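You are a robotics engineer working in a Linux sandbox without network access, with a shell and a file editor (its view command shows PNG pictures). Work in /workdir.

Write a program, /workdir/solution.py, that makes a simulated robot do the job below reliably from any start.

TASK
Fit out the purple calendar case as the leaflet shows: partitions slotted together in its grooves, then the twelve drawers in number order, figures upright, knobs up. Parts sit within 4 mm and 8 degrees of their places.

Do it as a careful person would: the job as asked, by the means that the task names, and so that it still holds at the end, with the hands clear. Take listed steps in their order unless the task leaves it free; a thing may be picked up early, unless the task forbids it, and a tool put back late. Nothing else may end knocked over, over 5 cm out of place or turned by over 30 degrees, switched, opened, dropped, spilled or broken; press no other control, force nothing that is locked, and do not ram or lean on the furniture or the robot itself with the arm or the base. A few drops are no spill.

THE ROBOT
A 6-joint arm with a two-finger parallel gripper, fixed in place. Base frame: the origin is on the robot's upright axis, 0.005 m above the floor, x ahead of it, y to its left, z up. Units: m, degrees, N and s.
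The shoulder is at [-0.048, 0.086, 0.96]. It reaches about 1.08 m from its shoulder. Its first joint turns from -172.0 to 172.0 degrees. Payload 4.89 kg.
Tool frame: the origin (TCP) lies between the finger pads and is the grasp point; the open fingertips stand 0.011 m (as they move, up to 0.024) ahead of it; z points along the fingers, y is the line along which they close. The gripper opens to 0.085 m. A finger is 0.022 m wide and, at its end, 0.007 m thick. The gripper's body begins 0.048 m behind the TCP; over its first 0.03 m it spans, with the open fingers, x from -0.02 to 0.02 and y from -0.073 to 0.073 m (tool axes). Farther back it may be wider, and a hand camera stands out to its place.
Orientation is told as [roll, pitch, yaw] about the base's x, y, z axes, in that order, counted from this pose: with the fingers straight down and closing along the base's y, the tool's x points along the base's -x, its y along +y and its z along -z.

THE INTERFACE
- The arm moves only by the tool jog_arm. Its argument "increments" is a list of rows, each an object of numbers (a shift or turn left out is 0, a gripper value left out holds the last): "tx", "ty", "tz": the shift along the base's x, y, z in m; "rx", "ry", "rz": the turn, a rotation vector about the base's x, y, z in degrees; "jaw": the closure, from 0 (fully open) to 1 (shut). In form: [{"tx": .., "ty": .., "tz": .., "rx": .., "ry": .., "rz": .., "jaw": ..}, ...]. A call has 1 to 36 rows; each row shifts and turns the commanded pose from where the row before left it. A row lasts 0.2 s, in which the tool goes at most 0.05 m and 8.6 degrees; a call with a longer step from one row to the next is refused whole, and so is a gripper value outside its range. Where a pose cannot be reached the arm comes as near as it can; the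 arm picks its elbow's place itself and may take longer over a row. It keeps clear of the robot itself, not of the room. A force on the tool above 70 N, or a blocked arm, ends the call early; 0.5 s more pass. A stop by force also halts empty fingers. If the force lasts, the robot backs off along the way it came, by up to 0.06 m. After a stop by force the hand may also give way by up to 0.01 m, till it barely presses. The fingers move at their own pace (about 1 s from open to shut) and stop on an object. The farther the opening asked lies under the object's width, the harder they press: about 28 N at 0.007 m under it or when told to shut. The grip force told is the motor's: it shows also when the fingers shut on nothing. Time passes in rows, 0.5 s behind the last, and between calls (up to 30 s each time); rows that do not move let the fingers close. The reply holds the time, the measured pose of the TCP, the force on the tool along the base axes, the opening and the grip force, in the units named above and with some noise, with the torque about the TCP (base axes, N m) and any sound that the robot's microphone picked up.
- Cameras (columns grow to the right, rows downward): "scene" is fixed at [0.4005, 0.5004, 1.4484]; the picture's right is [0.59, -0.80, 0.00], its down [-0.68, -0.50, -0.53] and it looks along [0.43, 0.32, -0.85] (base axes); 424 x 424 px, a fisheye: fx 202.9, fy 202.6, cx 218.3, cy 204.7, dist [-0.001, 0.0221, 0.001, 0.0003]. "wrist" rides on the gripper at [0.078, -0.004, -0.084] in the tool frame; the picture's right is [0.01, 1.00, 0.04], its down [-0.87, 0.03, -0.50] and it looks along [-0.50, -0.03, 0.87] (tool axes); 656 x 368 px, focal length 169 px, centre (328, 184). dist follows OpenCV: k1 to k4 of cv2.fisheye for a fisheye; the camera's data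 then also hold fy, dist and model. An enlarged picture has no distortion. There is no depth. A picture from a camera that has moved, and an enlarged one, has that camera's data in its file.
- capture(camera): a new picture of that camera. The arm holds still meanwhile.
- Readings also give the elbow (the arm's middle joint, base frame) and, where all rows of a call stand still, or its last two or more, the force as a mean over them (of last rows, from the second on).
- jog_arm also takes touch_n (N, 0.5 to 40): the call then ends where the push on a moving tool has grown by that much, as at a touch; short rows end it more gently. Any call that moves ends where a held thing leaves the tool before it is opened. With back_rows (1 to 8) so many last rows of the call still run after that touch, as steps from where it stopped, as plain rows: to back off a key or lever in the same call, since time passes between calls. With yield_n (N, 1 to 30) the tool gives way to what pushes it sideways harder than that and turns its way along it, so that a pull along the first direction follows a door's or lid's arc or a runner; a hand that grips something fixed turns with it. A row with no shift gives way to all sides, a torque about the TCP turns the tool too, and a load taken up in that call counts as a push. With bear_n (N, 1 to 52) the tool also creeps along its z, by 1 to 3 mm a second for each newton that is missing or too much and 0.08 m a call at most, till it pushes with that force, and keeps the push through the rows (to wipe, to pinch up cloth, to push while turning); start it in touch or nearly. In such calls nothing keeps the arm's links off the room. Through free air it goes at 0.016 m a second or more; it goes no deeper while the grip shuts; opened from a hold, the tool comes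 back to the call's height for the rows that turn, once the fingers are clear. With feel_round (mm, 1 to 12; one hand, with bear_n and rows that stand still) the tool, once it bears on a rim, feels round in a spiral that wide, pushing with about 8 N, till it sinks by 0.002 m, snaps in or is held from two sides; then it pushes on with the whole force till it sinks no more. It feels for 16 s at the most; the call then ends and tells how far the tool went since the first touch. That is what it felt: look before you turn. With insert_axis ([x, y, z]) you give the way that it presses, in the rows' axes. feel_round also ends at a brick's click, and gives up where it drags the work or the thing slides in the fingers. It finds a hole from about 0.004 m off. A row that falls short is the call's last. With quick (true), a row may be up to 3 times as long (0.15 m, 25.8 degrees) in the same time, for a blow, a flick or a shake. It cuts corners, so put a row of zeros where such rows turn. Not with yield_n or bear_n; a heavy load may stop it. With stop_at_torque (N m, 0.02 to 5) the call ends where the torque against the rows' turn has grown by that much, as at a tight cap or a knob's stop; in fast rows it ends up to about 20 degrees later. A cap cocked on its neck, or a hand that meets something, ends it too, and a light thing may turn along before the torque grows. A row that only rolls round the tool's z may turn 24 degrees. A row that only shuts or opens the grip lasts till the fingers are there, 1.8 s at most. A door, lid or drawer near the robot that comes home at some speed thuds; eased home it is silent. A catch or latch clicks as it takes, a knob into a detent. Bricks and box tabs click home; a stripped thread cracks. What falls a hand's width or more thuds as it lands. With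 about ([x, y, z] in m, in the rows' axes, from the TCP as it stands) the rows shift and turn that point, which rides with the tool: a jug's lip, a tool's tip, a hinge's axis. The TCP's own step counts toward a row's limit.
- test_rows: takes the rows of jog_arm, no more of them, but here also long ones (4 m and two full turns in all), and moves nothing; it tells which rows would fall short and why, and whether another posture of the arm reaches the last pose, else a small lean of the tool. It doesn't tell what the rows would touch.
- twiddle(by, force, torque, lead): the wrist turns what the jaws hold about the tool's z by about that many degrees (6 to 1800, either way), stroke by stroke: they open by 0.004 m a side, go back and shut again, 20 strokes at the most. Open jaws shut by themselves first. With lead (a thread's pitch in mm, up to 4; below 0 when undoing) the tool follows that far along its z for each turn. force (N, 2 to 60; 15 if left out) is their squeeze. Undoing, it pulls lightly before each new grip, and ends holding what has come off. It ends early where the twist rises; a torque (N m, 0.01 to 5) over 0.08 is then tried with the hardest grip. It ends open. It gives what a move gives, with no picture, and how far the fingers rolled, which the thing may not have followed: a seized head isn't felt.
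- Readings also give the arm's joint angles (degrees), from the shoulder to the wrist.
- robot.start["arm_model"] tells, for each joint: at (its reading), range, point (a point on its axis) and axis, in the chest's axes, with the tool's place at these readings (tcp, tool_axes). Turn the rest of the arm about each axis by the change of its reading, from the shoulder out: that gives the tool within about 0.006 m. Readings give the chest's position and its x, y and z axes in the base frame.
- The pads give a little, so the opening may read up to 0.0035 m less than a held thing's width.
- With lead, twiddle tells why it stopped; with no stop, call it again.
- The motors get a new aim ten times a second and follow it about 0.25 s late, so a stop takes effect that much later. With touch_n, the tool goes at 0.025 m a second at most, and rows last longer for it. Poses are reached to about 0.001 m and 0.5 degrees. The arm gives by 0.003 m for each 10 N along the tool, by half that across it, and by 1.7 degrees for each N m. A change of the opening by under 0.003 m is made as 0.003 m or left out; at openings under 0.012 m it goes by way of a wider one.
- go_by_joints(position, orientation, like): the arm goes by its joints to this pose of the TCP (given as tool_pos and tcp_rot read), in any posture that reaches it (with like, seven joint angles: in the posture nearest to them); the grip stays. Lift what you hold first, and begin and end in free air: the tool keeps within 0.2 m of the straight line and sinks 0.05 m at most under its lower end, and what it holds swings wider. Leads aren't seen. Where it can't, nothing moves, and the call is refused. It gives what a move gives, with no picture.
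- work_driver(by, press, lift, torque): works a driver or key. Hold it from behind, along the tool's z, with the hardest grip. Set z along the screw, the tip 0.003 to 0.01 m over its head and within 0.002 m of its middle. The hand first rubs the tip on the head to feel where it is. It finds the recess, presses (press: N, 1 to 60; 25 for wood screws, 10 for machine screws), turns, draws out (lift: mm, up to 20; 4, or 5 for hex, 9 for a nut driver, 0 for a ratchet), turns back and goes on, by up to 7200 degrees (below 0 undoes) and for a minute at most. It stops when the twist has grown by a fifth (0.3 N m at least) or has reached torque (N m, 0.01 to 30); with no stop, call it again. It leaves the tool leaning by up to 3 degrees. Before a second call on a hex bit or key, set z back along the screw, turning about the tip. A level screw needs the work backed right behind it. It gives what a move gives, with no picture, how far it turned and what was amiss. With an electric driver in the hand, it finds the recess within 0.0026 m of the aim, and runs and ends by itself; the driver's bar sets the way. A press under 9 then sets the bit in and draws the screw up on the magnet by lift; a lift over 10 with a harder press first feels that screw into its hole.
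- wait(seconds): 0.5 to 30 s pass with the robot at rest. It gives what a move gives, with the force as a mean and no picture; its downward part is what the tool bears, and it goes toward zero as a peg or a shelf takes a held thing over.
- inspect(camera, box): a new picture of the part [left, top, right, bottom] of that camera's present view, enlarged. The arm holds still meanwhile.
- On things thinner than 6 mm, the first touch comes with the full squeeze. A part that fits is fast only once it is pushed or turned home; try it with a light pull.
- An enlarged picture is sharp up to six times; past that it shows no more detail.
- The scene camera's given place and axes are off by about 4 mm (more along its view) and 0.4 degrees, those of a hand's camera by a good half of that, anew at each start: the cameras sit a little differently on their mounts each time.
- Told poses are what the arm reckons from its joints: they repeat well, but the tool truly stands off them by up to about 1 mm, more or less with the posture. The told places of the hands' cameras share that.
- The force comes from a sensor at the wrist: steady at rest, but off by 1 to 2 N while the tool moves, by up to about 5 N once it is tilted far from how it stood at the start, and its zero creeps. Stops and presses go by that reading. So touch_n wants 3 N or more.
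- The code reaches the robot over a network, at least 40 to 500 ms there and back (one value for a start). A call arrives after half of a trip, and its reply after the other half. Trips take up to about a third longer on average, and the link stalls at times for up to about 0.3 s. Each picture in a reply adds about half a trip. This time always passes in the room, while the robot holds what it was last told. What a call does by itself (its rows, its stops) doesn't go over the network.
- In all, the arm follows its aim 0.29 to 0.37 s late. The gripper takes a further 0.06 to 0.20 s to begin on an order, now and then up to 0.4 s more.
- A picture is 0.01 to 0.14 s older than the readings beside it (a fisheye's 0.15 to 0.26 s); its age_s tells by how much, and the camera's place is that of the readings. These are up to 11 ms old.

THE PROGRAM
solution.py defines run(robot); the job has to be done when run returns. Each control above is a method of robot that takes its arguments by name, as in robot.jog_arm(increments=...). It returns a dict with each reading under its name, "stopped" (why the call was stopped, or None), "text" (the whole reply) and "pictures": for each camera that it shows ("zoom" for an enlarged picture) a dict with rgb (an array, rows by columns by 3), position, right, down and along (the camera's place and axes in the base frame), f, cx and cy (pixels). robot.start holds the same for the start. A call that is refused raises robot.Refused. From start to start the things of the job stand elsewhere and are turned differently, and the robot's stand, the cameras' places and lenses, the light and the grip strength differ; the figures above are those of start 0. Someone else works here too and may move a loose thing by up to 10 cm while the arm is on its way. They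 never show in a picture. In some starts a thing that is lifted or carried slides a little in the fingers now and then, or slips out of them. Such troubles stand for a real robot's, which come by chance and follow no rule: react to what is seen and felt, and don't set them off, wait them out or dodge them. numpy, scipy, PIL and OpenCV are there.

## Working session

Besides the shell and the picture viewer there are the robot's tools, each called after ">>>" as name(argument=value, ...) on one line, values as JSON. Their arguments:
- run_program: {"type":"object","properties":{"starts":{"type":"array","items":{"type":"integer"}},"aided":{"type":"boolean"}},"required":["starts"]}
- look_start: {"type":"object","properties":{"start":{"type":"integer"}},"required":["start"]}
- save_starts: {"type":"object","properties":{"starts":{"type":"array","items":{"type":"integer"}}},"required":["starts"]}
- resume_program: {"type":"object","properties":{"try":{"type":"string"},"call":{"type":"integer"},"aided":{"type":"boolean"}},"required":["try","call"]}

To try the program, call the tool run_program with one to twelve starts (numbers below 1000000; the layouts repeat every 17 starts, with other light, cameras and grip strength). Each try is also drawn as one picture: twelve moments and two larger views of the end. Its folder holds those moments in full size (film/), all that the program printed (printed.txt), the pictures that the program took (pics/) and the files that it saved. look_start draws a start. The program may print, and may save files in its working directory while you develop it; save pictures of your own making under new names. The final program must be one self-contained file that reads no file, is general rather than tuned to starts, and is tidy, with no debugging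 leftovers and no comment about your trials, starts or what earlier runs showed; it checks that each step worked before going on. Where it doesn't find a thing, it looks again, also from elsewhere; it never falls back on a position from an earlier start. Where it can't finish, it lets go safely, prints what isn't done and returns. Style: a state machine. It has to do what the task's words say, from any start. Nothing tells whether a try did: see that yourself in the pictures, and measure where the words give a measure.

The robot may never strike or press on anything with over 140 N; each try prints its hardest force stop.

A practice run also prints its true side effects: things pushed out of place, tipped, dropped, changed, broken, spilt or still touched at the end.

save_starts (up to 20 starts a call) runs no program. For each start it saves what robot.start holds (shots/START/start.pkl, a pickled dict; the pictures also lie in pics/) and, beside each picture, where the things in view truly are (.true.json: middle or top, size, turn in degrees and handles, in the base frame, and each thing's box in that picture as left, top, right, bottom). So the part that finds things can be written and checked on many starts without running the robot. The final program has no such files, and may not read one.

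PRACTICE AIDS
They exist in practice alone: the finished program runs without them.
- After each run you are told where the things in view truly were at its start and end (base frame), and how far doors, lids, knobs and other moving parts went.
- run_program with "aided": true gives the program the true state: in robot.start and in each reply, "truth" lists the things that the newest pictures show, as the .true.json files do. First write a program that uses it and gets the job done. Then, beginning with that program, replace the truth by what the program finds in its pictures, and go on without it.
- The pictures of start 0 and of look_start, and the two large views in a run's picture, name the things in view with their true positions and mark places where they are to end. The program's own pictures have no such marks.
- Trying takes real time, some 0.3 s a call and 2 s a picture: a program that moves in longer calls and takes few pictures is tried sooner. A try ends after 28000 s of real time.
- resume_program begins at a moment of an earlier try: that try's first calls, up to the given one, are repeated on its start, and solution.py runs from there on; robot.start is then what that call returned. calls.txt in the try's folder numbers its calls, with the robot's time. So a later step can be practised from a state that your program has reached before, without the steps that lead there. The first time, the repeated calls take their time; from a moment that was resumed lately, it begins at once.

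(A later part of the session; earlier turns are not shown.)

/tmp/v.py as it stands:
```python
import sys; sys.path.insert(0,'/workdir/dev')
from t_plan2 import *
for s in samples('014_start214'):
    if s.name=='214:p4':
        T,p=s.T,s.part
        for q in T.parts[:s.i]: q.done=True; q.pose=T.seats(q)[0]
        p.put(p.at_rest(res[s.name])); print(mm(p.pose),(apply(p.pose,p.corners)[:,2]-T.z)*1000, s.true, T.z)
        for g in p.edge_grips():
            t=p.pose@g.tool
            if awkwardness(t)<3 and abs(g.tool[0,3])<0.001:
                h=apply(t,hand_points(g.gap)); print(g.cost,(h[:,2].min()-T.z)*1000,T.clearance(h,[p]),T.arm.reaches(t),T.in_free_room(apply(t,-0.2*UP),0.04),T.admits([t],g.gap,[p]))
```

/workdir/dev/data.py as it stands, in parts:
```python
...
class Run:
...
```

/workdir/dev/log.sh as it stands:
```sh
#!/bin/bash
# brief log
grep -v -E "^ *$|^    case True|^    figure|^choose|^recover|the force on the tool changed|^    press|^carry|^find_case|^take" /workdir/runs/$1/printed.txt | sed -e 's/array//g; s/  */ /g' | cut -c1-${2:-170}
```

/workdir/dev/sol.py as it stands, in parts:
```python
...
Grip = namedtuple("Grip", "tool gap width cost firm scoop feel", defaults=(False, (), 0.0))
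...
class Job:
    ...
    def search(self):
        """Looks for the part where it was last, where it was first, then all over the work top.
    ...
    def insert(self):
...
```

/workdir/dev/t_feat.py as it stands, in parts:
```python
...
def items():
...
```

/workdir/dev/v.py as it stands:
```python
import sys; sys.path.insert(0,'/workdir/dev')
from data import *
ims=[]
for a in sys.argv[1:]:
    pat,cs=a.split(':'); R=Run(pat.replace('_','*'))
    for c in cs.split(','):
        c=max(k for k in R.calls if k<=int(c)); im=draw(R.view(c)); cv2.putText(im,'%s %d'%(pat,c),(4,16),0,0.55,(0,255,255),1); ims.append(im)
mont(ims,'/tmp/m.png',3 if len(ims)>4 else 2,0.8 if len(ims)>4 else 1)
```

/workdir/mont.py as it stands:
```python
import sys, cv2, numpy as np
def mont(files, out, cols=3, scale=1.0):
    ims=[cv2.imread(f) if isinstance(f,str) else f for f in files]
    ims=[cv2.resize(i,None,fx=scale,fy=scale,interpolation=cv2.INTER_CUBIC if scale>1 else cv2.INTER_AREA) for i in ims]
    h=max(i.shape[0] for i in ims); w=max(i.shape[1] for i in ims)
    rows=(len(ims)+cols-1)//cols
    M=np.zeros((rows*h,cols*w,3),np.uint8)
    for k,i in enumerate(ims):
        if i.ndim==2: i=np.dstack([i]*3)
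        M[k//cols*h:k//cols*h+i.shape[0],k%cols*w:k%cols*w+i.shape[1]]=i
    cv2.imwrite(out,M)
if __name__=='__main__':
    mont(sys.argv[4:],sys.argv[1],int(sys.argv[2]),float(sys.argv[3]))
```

View /tmp/m.png

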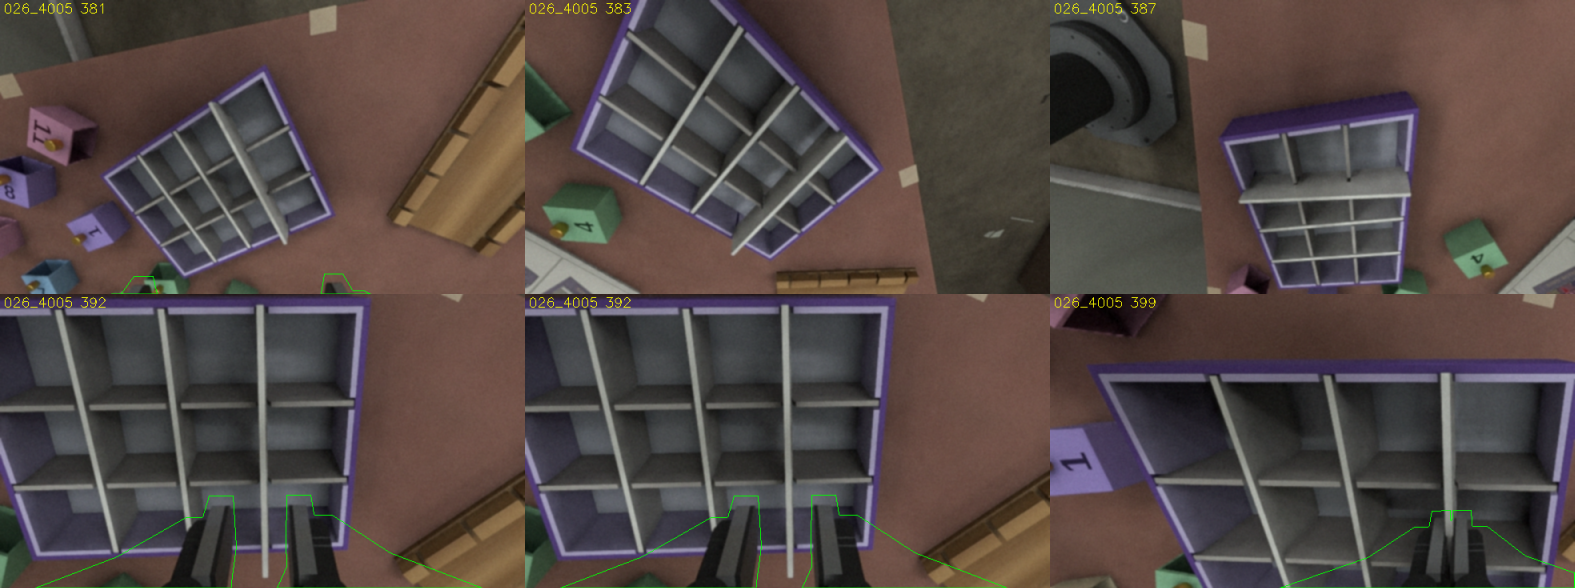

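```bash
cd /workdir && cat > /tmp/t6.py <<'EOF'
import sys,re; sys.path.insert(0,'/workdir/dev')
from data import *
fz=lambda t:float(re.search(r'contact_force: \[.*?, .*?, (.*?)\]',t).group(1))
D={}
for d in sorted(glob.glob('/workdir/runs/02[0236]_*')):
    R=Run(os.path.basename(d)); C=R.st['calls']
    for (n,name),s in R.st['snaps'].items():
        if name in('carry','set_down') and n+1 in C and len(C[n+1][1]['increments'])<8:
            prev=[k for k in C if k<=n and list(C[k][1])==['increments'] and 'tx' in C[k][1]['increments'][0]][-1]
            g=Grip(*s['plan'][0]); kind='scoop' if len(g.scoop) else 'other'
            D.setdefault(kind,[]).append((round(fz(C[prev][2])-fz(C[n+1][2]),1),d[-13:],n))
for k,v in D.items():
    v.sort(); print(k,len(v),np.percentile([x[0] for x in v],[1,10,50,90,99]),v[-7:])
EOF
python3 /tmp/t6.py; dev/log.sh 026_start4011 150 | awk '/DROP/{n++} n>=4' | grep -v "note_part\|refit" | head -40
```

```text
other 553 [-0.65 -0.1   0.6   1.1   1.7 ] [(1.7, '022_start3005', 349), (1.7, '023_start3017', 266), (1.7, '023_start3025', 169), (1.8, '/020_start213', 171), (1.9, '/020_start213', 285), (1.9, '023_start3026', 120), (3.4, '026_start4005', 396)]
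scoop 49 [-0.9  -0.3   0.2   0.72  1.  ] [(0.6, '026_start4012', 295), (0.7, '026_start4010', 227), (0.8, '/020_start213', 316), (0.8, '/020_start244', 285), (0.8, '026_start4009', 608), (0.9, '/020_start225', 123), (1.1, '/020_start229', 424)]
!! DROP a short partition 2 15
CARRY: dropped
!! recover 546 a short partition 0.0 [775.5 519.6 893.4]
search 547 561 ('!!', (([800.79, 566.76, 757.83]), 92), [([0.8, 0.566, 0.758], 109.0, 92, [0.744, 0.771])])
approach 561 564 DRAG tip c7 yaw-0/-0 tilt15/15 lean92->92
drag 564 569 
search 569 583 ('!!', (([799.45, 568.08, 757.56]), 92), [([0.799, 0.568, 0.758], 109.0, 92, [0.744, 0.771])])
approach 583 586 DRAG tip c7 yaw-0/-0 tilt15/15 lean92->92
drag 586 591 
search 591 605 ('!!', (([798.51, 569.91, 757.2 ]), 92), [([0.798, 0.569, 0.757], 111.0, 93, [0.744, 0.771])])
approach 605 608 DRAG tip c7 yaw-0/0 tilt15/15 lean92->92
drag 608 613 
search 613 627 ('!!', (([797.39, 571.42, 757.09]), 92), [([0.797, 0.571, 0.757], 112.0, 93, [0.744, 0.77])])
approach 627 630 DRAG tip c7 yaw-0/-0 tilt15/15 lean93->92
drag 630 635 
search 635 649 ('!!', (([796.55, 572.38, 757.11]), 93), [([0.797, 0.572, 0.757], 113.0, 93, [0.744, 0.77])])
approach 649 652 DRAG tip c7 yaw-0/0 tilt15/15 lean93->93
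drag 652 657 
search 657 671 ('!!', (([796.38, 572.7 , 756.99]), 92), [([0.796, 0.572, 0.757], 114.0, 93, [0.744, 0.77])])
approach 671 674 DRAG tip c7 yaw-0/-0 tilt15/15 lean93->92
drag 674 678 
search 678 692 ('!!', (([796.01, 572.78, 757.01]), 93), [([0.796, 0.572, 0.757], 115.0, 93, [0.744, 0.77])])
approach 692 695 DRAG tip c7 yaw-0/0 tilt15/15 lean93->93
drag 695 700 
search 700 714 ('!!', (([795.88, 572.96, 757.11]), 93), [([0.796, 0.572, 0.757], 115.0, 93, [0.744, 0.77])])
approach 714 717 DRAG tip c7 yaw-0/-0 tilt15/15 lean93->93
drag 717 722 
search 722 736 ('!!', (([795.12, 573.82, 756.86]), 93), [([0.795, 0.573, 0.757], 116.0, 93, [0.744, 0.77])])
approach 736 739 DRAG tip c7 yaw-0/-0 tilt15/15 lean93->93
drag 739 744 
search 744 758 ('!!', (([795.05, 574.01, 756.97]), 93), [([0.795, 0.573, 0.757], 116.0, 93, [0.744, 0.77])])
approach 758 761 DRAG tip c7 yaw-0/-0 tilt15/15 lean93->93
drag 761 766 
search 766 780 ('!!', (([795.05, 573.83, 757.05]), 93), [([0.795, 0.573, 0.757], 116.0, 93, [0.744, 0.77])])
approach 780 783 DRAG tip c7 yaw-0/-0 tilt15/15 lean93->93
drag 783 787 
search 787 801 ('!!', (([794.89, 573.86, 756.9 ]), 93), [([0.795, 0.573, 0.757], 116.0, 93, [0.744, 0.77])])
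approach 801 804 DRAG tip c7 yaw-0/-0 tilt15/15 lean93->93
drag 804 809 
search 809 823 ('!!', (([794.55, 574.04, 756.97]), 93), [([0.794, 0.574, 0.757], 116.0, 93, [0.744, 0.77])])
```

```bash
cd /workdir && cat dev/story.py; python3 dev/story.py 026_ | cut -c1-700; python3 dev/v.py 026_4011:555,561,564,801
```

```text
import re,sys,glob
# one short token per state
for d in sorted(glob.glob('/workdir/runs/'+sys.argv[1].replace('_','*'))):
    lo,hi=(map(int,sys.argv[2:4]) if len(sys.argv)>3 else (0,1e9)); out=[]; last=None; n=0; q=[]
    for l in open(d+'/printed.txt'):
        w=l.split()
        if not w: continue
        if w[0].islower() and len(w)>2 and w[1].isdigit() and not l.startswith(' '): n=int(w[2])
        if not lo<=n<=hi: continue
        if w[0]=='check': out.append('ck%d\n'%n)
        elif w[:2]==['!!','DROP']: out.append('DROP')
        elif w[0]=='note_part': q.append(w[1].strip('[(,]').lstrip('0') or '-')
        elif w[0]=='search':
            m=re.search(r'array\(\[(.*?)\]\), (\d+)',l); out.append('S%d(%s>%s)'%(n,' '.join(q) if len(q)<5 else '%dx %s'%(len(q),max(q)),m and m.group(2))); q=[]
        elif w[0]=='approach' and len(w)>8 and w[3]!='CARRY': out.append('%s/%s/%s'%(w[4],w[7][4:].split('/')[0],w[8].split('>')[1]))
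        elif w[0]=='slide': out.append('sl'+w[1])
        elif w[0] in('insert','set_down'):
            v=[float(x) for x in re.findall(r'-?\d+\.\d*',l)]
            if v and (abs(v[2])>2 or abs(v[1])>2): out.append('%s%.0f'%(w[0][:3],max(v[1:3],key=abs)))
        elif re.match(r'[A-Z_]+:$',w[0]) and w[1]!='dropped': out.append('!'+w[0][:4]+('slip' if 'left the tool' in l else '')+str(n))
        elif w[0]=='give_up': out.append('GIVEUP')
    print('==',d[-3:],' '.join(out))
== 001 DROP S69(1.15>73) scoop/37/0 sl-0.5 ck108
 DROP S138(1.16>90) body/0/90 S170(1.02>90) scoop/57/0 set6 sl0.4 ck210
 ck241
 DROP S267(1.14>90) body/0/90 S299(1.01>117) body/31/90 S331(1.13>92) body/3/90 S359(1.13>90) scoop/57/0 set7 sl0.6 ck397
 !APPR400 S410(>0) DROP S436(1.22>88) body/8/90 S468(1.15>90) scoop/59/0 set7 sl0.6 ck510

== 002 DROP S70(.88>0) ck102
 DROP S132(.86>16) firm/7/0 sl0.0 ck167
 ck195
 DROP S222(.75>113) tip/0/113 S243(1.14>88) tip/15/88 !APPR246 S260(1.13>88) tip/15/88 S282(1.16>88) body/12/90 set4 S314(1.06>116) body/31/90 S343(1.0>90) tip/0/90 S365(1.08>90) body/0/90 S395(1.1>90) scoop/45/0 set6 sl-0.1 ck433
 DROP S460(.97>0) ck485

== 003 DROP S68(.68>90) body/0/90 S100(1.0>90) body/0/90 S131(.95>90) body/0/90 S161(1.0>90) scoop/59/0 set6 sl-3.3 ins3 ck204
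 DROP S231(1.11>68) scoop/22/0 sl0.5 ck270
 ins42 !INSE291 set4 sl-0.6 ck319
 DROP S348(.95>22) tip/30/22 S370(.99>55) tip/0/55 S391(.89>69) tip/0/69 !APPR394 S408(.9>77) tip/0/77 S430(.79>71) tip/0/71 !APPR433 S447(.81>90) tip/0/90 S469(.9>74) tip/0/74 !APPR472 S496(.5 .89>90) tip/0/90 !APPR499 S513(.86>80) tip/0/80 !APPR516 S530(.82>74) tip/0/74 S551(.88>74) tip/0/74 !APPR554 S568(.84>77) tip/0/77 S589(.89>71) tip/0/71 S610(.88>74) tip/0/74 S631(.81>67) tip/0/67 S652(.89>73) tip/15/73 S714(5x .88>90) tip/0/90 S736(1.01>90) body/0/90 set-91 !SET_slip746 S764(.98>90) body/0/90 S793(1.12>90) tip/0/90 S815(1.12>90) body/20/90 S847(1.09>115) body/32/90 S877(1.13>90) body/0/90 S906(1.14>90) scoop/59/0 set8 sl-0.3 ck945
 !APPR948 S958(>0) DROP S984(1.15>90) body/0/90 S1014(1.09>90) tip/0/90 S1036(1.11>90) body/0/90 S1175(12x .48>None) !SEAR1175 S1198(.3 1.07>90) scoop/57/0 set7 sl-0.4 ck1235

== 004 DROP S67(1.07>77) body/19/90 S99(1.08>90) body/20/90 S128(.98>90) body/0/90 S160(1.02>90) body/0/90 S192(1.02>90) scoop/57/0 set6 sl-0.4 ck230
 DROP S260(.8>9) firm/3/0 sl0.3 ck302
 ck325
 DROP S352(1.13>90) body/0/90 S404(.42 .47 1.12>90) scoop/57/0 set8 S436(.8>0) ck467
 DROP S493(1.19>91) body/9/90 set-5 S525(.98>90) body/20/90 S574(.42 .0 1.11>90) scoop/57/0 set9 S606(.86>0) ck634

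== 005 DROP S67(1.08>66) scoop/35/0 sl0.1 ck105
 DROP S131(1.0>90) body/0/90 S163(1.07>90) body/0/90 set240 !SET_200 S221(1.0>90) scoop/59/0 set9 sl3.5 ck259
 ck282
 DROP S312(.87>0) ck339
 DROP S389(.63 .14 .64>6) firm/2/0 set218 !SET_405 set218 !SET_414 set218 !SET_423 set218 !SET_432 set218 !SET_441 set218 !SET_450 set217 !SET_459 set218 !SET_468 set218 !SET_477 set219 !SET_486 GIVEUP
== 006 DROP S70(.72>25) firm/21/0 sl0.8 ck108
 DROP S134(1.07>92) body/15/90 S165(1.01>121) body/34/90 S195(1.09>91) body/2/90 S227(1.09>91) scoop/58/0 set6 sl-1.7 ck262
 firm/20/0 ck304
 DROP S334(1.17>90) body/0/90 S362(1.06>90) scoop/59/0 set9 sl0.7 ck402
 firm/25/0 firm/25/0 DROP S465(1.09>90) body/0/90 S494(1.1>90) scoop/59/0 set9 sl-1.2 ck533

== 007 DROP S70(1.01>105) body/21/90 set-3 S102(.81>90) body/0/90 S134(.97>90) scoop/57/0 set5 sl-0.5 ck173
 DROP S200(.75>0) ins44 !INSE219 set7 sl-1.7 ck251
 ins5 ck279
 DROP S309(1.13>92) body/9/90 S338(.92>90) tip/0/90 S360(1.06>90) body/20/90 S390(1.0>90) tip/0/90 S412(1.07>90) tip/0/90 S434(1.06>90) tip/0/90 S456(1.03>90) body/20/90 S488(1.12>90) scoop/57/0 set6 sl-1.5 ck528
 DROP S554(.83>15) firm/15/0 sl0.4 ck592

== 008 DROP S68(.91>0) ck99
 DROP S126(.75>27) firm/19/0 sl0.2 ck167
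 ck195
 DROP S221(1.17>90) body/0/90 S250(1.2>90) scoop/57/0 set9 sl-1.4 ins42 !INSE276 sl4.5 sl-0.1 ck315
 DROP S341(.93>0) ck368

== 009 DROP S70(.87>9) firm/4/0 set16 sl6.4 sl6.1 sl-9.7 sl6.8 sl-6.2 sl6.3 sl-5.6 sl6.1 sl-6.1 sl6.2 sl-4.3 sl7.4 set4 sl-7.8 sl7.4 sl-6.0 sl7.4 sl-8.5 sl7.2 sl-7.4 sl7.2 sl-5.6 set2 sl8.1 set2 sl-8.5 set2 sl8.2 sl-9.2 sl7.9 set5 sl-5.8 sl7.3 sl-8.1 sl7.3 sl-7.7 sl7.9 sl-7.2 sl7.5 sl-7.7 sl8.0 set6 sl-3.4 ck509
 DROP S539(.75>89) body/16/90 S569(1.01>90) body/0/90 S600(1.04>90) scoop/57/0 set7 sl9.2 sl-6.4 sl8.9 sl-8.2 sl9.3 sl-8.5 sl8.8 sl-7.5 sl-1.2 ck727
 ck756
 DROP S783(1.0>65) tip/0/65 S805(1.08>90) tip/0/90 S827(1.02>90) tip/0/90 S849(1.05>90) tip/0/90 S871(1.05>90) body/0/90 S901(1.09>90) scoop/45/0 set10 sl0.9 ins4 ck944
 DROP S972(1.08>90) body/0/90 S1004(1.11>90) scoop/45/0 set14 sl6.1 sl-5.0 sl5.6 sl-5.1 sl5.7 sl-5.5 sl-2.0 ck1109

== 010 DROP S70(1.04>90) tip/0/90 S92(1.01>90) body/0/90 S122(1.05>90) body/0/90 S154(1.08>92) body/3/90 S186(.92>124) body/37/90 S216(.97>90) scoop/57/0 set8 sl0.8 ck255
 DROP S285(1.13>90) body/0/90 set-4 S314(.89>90) body/0/90 S344(1.05>90) scoop/45/0 set6 sl23.8 sl-24.3 sl24.3 sl-24.3 sl24.5 sl-24.4 sl24.3 sl-25.1 sl24.0 sl-23.2 sl24.3 sl-24.2 sl24.3 sl-24.0 sl0.6 ck537
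 ck568
 DROP S598(.94>10) firm/5/0 S628(.87>0) ck656
 DROP S683(1.14>88) body/8/90 S715(1.09>90) scoop/57/0 set8 S745(.85>0) ck771

== 011 DROP S67(1.09>90) body/0/90 S96(1.13>90) body/0/90 S128(1.13>90) body/0/90 S160(1.18>89) tip/0/89 S182(1.07>86) tip/0/86 S204(1.09>90) body/0/90 S236(1.01>90) scoop/45/0 set8 sl0.0 ck275
 DROP S304(.69>13) firm/8/0 sl0.1 ck345
 firm/15/0 ins3 ck386
 DROP S416(1.23>91) body/13/90 set5 S446(.85>90) body/0/90 S474(1.16>90) scoop/59/0 set10 sl-0.6 ck514
 firm/15/0 DROP S561(1.17>92) tip/15/92 S583(1.17>92) tip/15/92 S605(1.18>92) tip/15/92 S627(1.16>92) tip/15/92 S649(1.16>93) tip/15/93 S671(1.17>92) tip/15/92 S692(1.17>93) tip/15/93 S714(1.17>93) tip/15/93 S736(1.16>93) tip/15/93 S758(1.15>93) tip/15/93 S780(1.18>93) tip/15/93 S801(1.16>93) tip/15/93 S823(1.16>93) tip/15/93 S845(1.17>93) tip/15/93 S866(1.14>93) tip/15/93 S888(1.17>93) tip/15/93 S910(1.15>93) tip/15/93 S932(1.16>93) tip/15/93 S954(1.15>93) tip/15/93 S976(1.15>93) tip/15/93 S998(1.15>93) tip/15/93 S1020(1.16>93) tip/15/93 S1042(1.17>93) tip/15/93 S1064(1.15>93) tip/15/93 S1086(1.17>93) tip/15/93 S1108(1.17>93) tip/15/93 S1130(1.16>93) tip/15/93 GIVEUP
== 012 DROP S70(.82>0) ins3 ck98
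 DROP S125(1.18>94) body/12/90 S155(1.04>90) scoop/57/0 set8 sl-1.6 ck193
 firm/0/0 ck232
 DROP S258(1.15>90) body/28/90 S287(1.13>90) scoop/59/0 set11 sl2.5 ck322
 firm/0/0 DROP S370(1.2>90) body/0/90 S401(1.18>90) scoop/57/0 set6 sl-2.2 ck439
```

View /tmp/m.png

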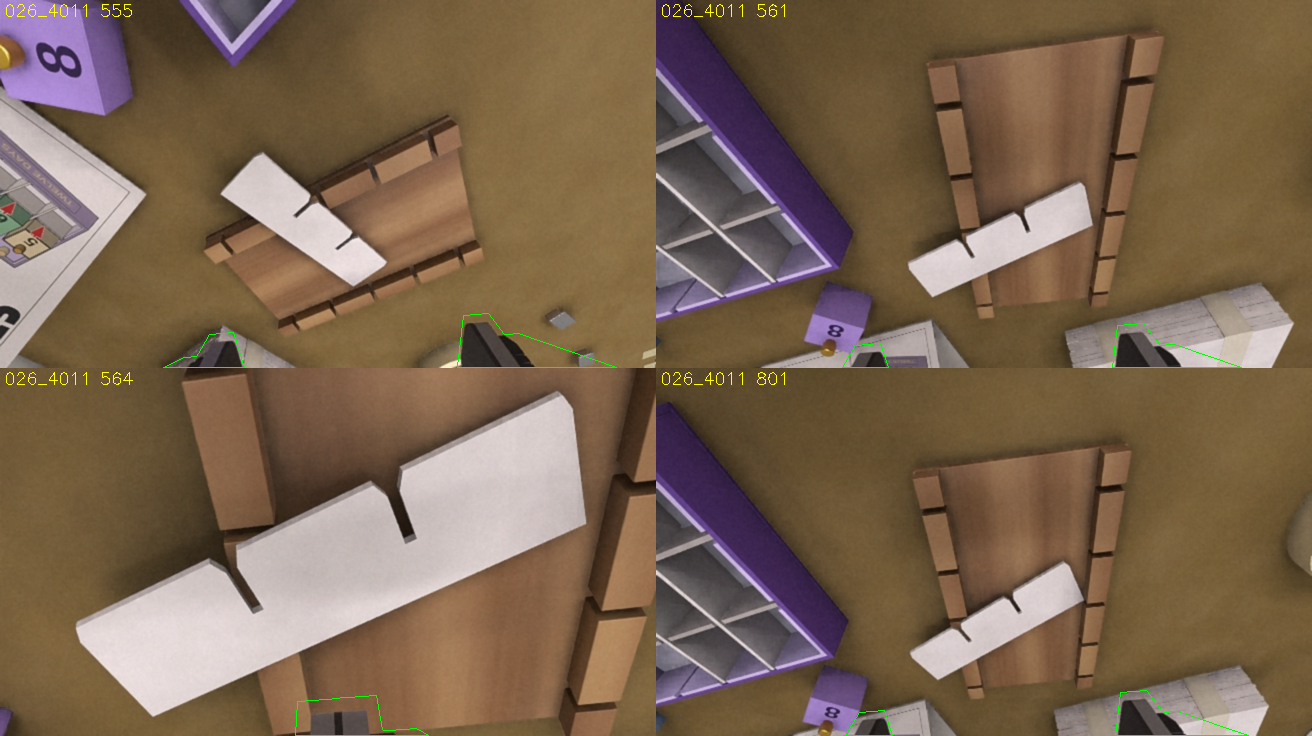

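```bash
cd /workdir
for s in 4009 4010; do grep -A1 "^    slide" runs/026_start$s/printed.txt | grep -v "^--" | paste - - | awk '{printf "%s@%s ",$2,$5}' | cut -c1-700; echo; done; dev/log.sh 026_start4005 150 | grep -B8 -A6 "come in line"; grep -B9 "come in line" runs/026_start4005/printed.txt | grep "case"
```

```text
6.4@91 6.1@102 -9.7@113 6.8@124 -6.2@135 6.3@146 -5.6@157 6.1@168 -6.1@179 6.2@190 -4.3@201 7.4@212 -7.8@223 7.4@234 -6.0@245 7.4@256 -8.5@267 7.2@278 -7.4@289 7.2@300 -5.6@311 8.1@322 -8.5@333 8.2@344 -9.2@355 7.9@366 -5.8@377 7.3@388 -8.1@399 7.3@410 -7.7@421 7.9@432 -7.2@443 7.5@454 -7.7@465 8.0@476 -3.4@487 9.2@618 -6.4@629 8.9@640 -8.2@651 9.3@662 -8.5@673 8.8@684 -7.5@695 -1.2@706 0.9@921 6.1@1025 -5.0@1036 5.6@1047 -5.1@1058 5.7@1069 -5.5@1080 -2.0@1091 

0.8@237 23.8@365 -24.3@376 24.3@387 -24.3@398 24.5@409 -24.4@420 24.3@431 -25.1@442 24.0@453 -23.2@464 24.3@475 -24.2@486 24.3@497 -24.0@508 0.6@519 

 refit 0.88 [ 0.08 0.17 -0.25 0.04 0.01 0.01]
approach 163 166 SET_DOWN body c26 yaw36/13 tilt0/0 lean90->90
 case False [ 0. 0. -0.]
 case False [-0. 0. -0.]
 case False [ 0. 0. -0.]
 case False [ 0. 0. -0.]
 case False [ 0. 0. -0.]
set_down 174 200 [-188.62 239.66 -125.15 0.18 -13.73 4.36]
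SET_DOWN: a long partition doesn't come in line with its place
!! recover 200 a long partition 0.042 [ 738.7 269.9 1064. ]
set_down 200 207 [-0.39 -0.44 0.7 0. -0.26 0. ]
 note_part [(1.0, [696.0, 392.0, 797.0])]
search 207 221 ('!!', (([696.23, 391.54, 796.92]), 90), [([0.696, 0.392, 0.797], 13.0, 90, [0.795, 0.798])])
 refit 0.75 [ 0.31 -0.21 0.31 -0.22 0.14 0.06]
approach 221 224 SET_DOWN scoop c116 yaw24/-2 tilt59/20 lean90->0
    case False [-0.  0. -0.]
    case True [0.11 0.09 0.  ]
    case False [ 0.  0. -0.]
    case True [0.08 0.09 0.  ]
    case False [ 0.  0. -0.]
    case True [0.06 0.12 0.  ]
    case False [ 0.  0. -0.]
    case True [0.06 0.05 0.01]
```

```bash
cd /workdir && python3 dev/v.py 026_4009:102,135,618,1025 026_4010:365,376
```

```text
(no output)
```

View /tmp/m.png

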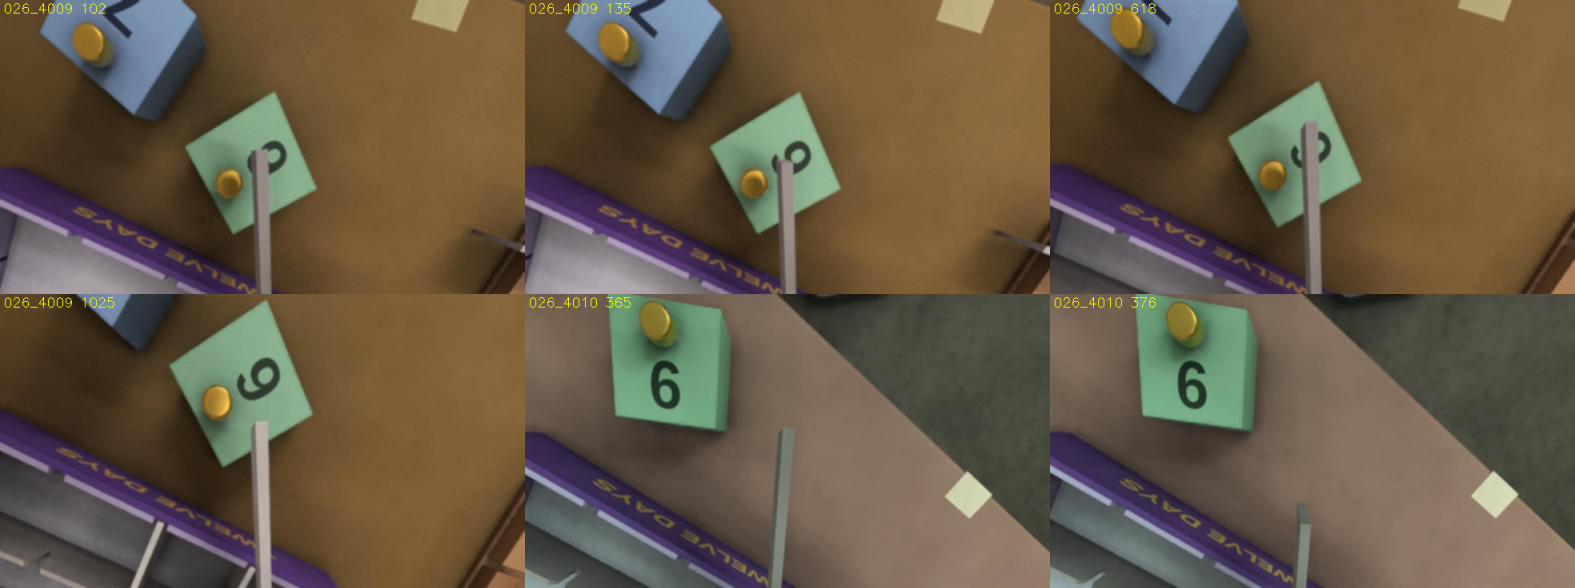

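```bash
cd /workdir && ls && wc -l src/* && cat dev/ed.py && cat build.py
```

```text
build.py
dev
mont.py
pics
runs
shots
show.py
solution.py
src
start0
  178 src/10_head.py
  106 src/20_arm.py
  141 src/30_eye.py
  174 src/40_fit.py
  195 src/50_find.py
   48 src/55_lost.py
  304 src/60_parts.py
  252 src/70_table.py
  516 src/80_job.py
 1914 total
def sub(f,a,b):
    f='/workdir/src/'+{'H':'10_head','A':'20_arm','E':'30_eye','F':'40_fit','S':'50_find','L':'55_lost','P':'60_parts','T':'70_table','J':'80_job'}[f]+'.py'
    s=open(f).read(); assert s.count(a)==1,(f,a,s.count(a)); open(f,'w').write(s.replace(a,b))
import glob,sys
src='\n\n'.join(open(f).read().rstrip('\n')+'\n' for f in sorted(glob.glob('/workdir/src/*.py')))
open('/workdir/dev/sol.py','w').write(src)
if len(sys.argv)>1 and sys.argv[1]=='final': open('/workdir/solution.py','w').write(src)
elif len(sys.argv)>1:
    open('/workdir/solution.py','w').write(src+'\n\n'+'\n\n'.join(open(f).read() for f in sys.argv[1:]))
```

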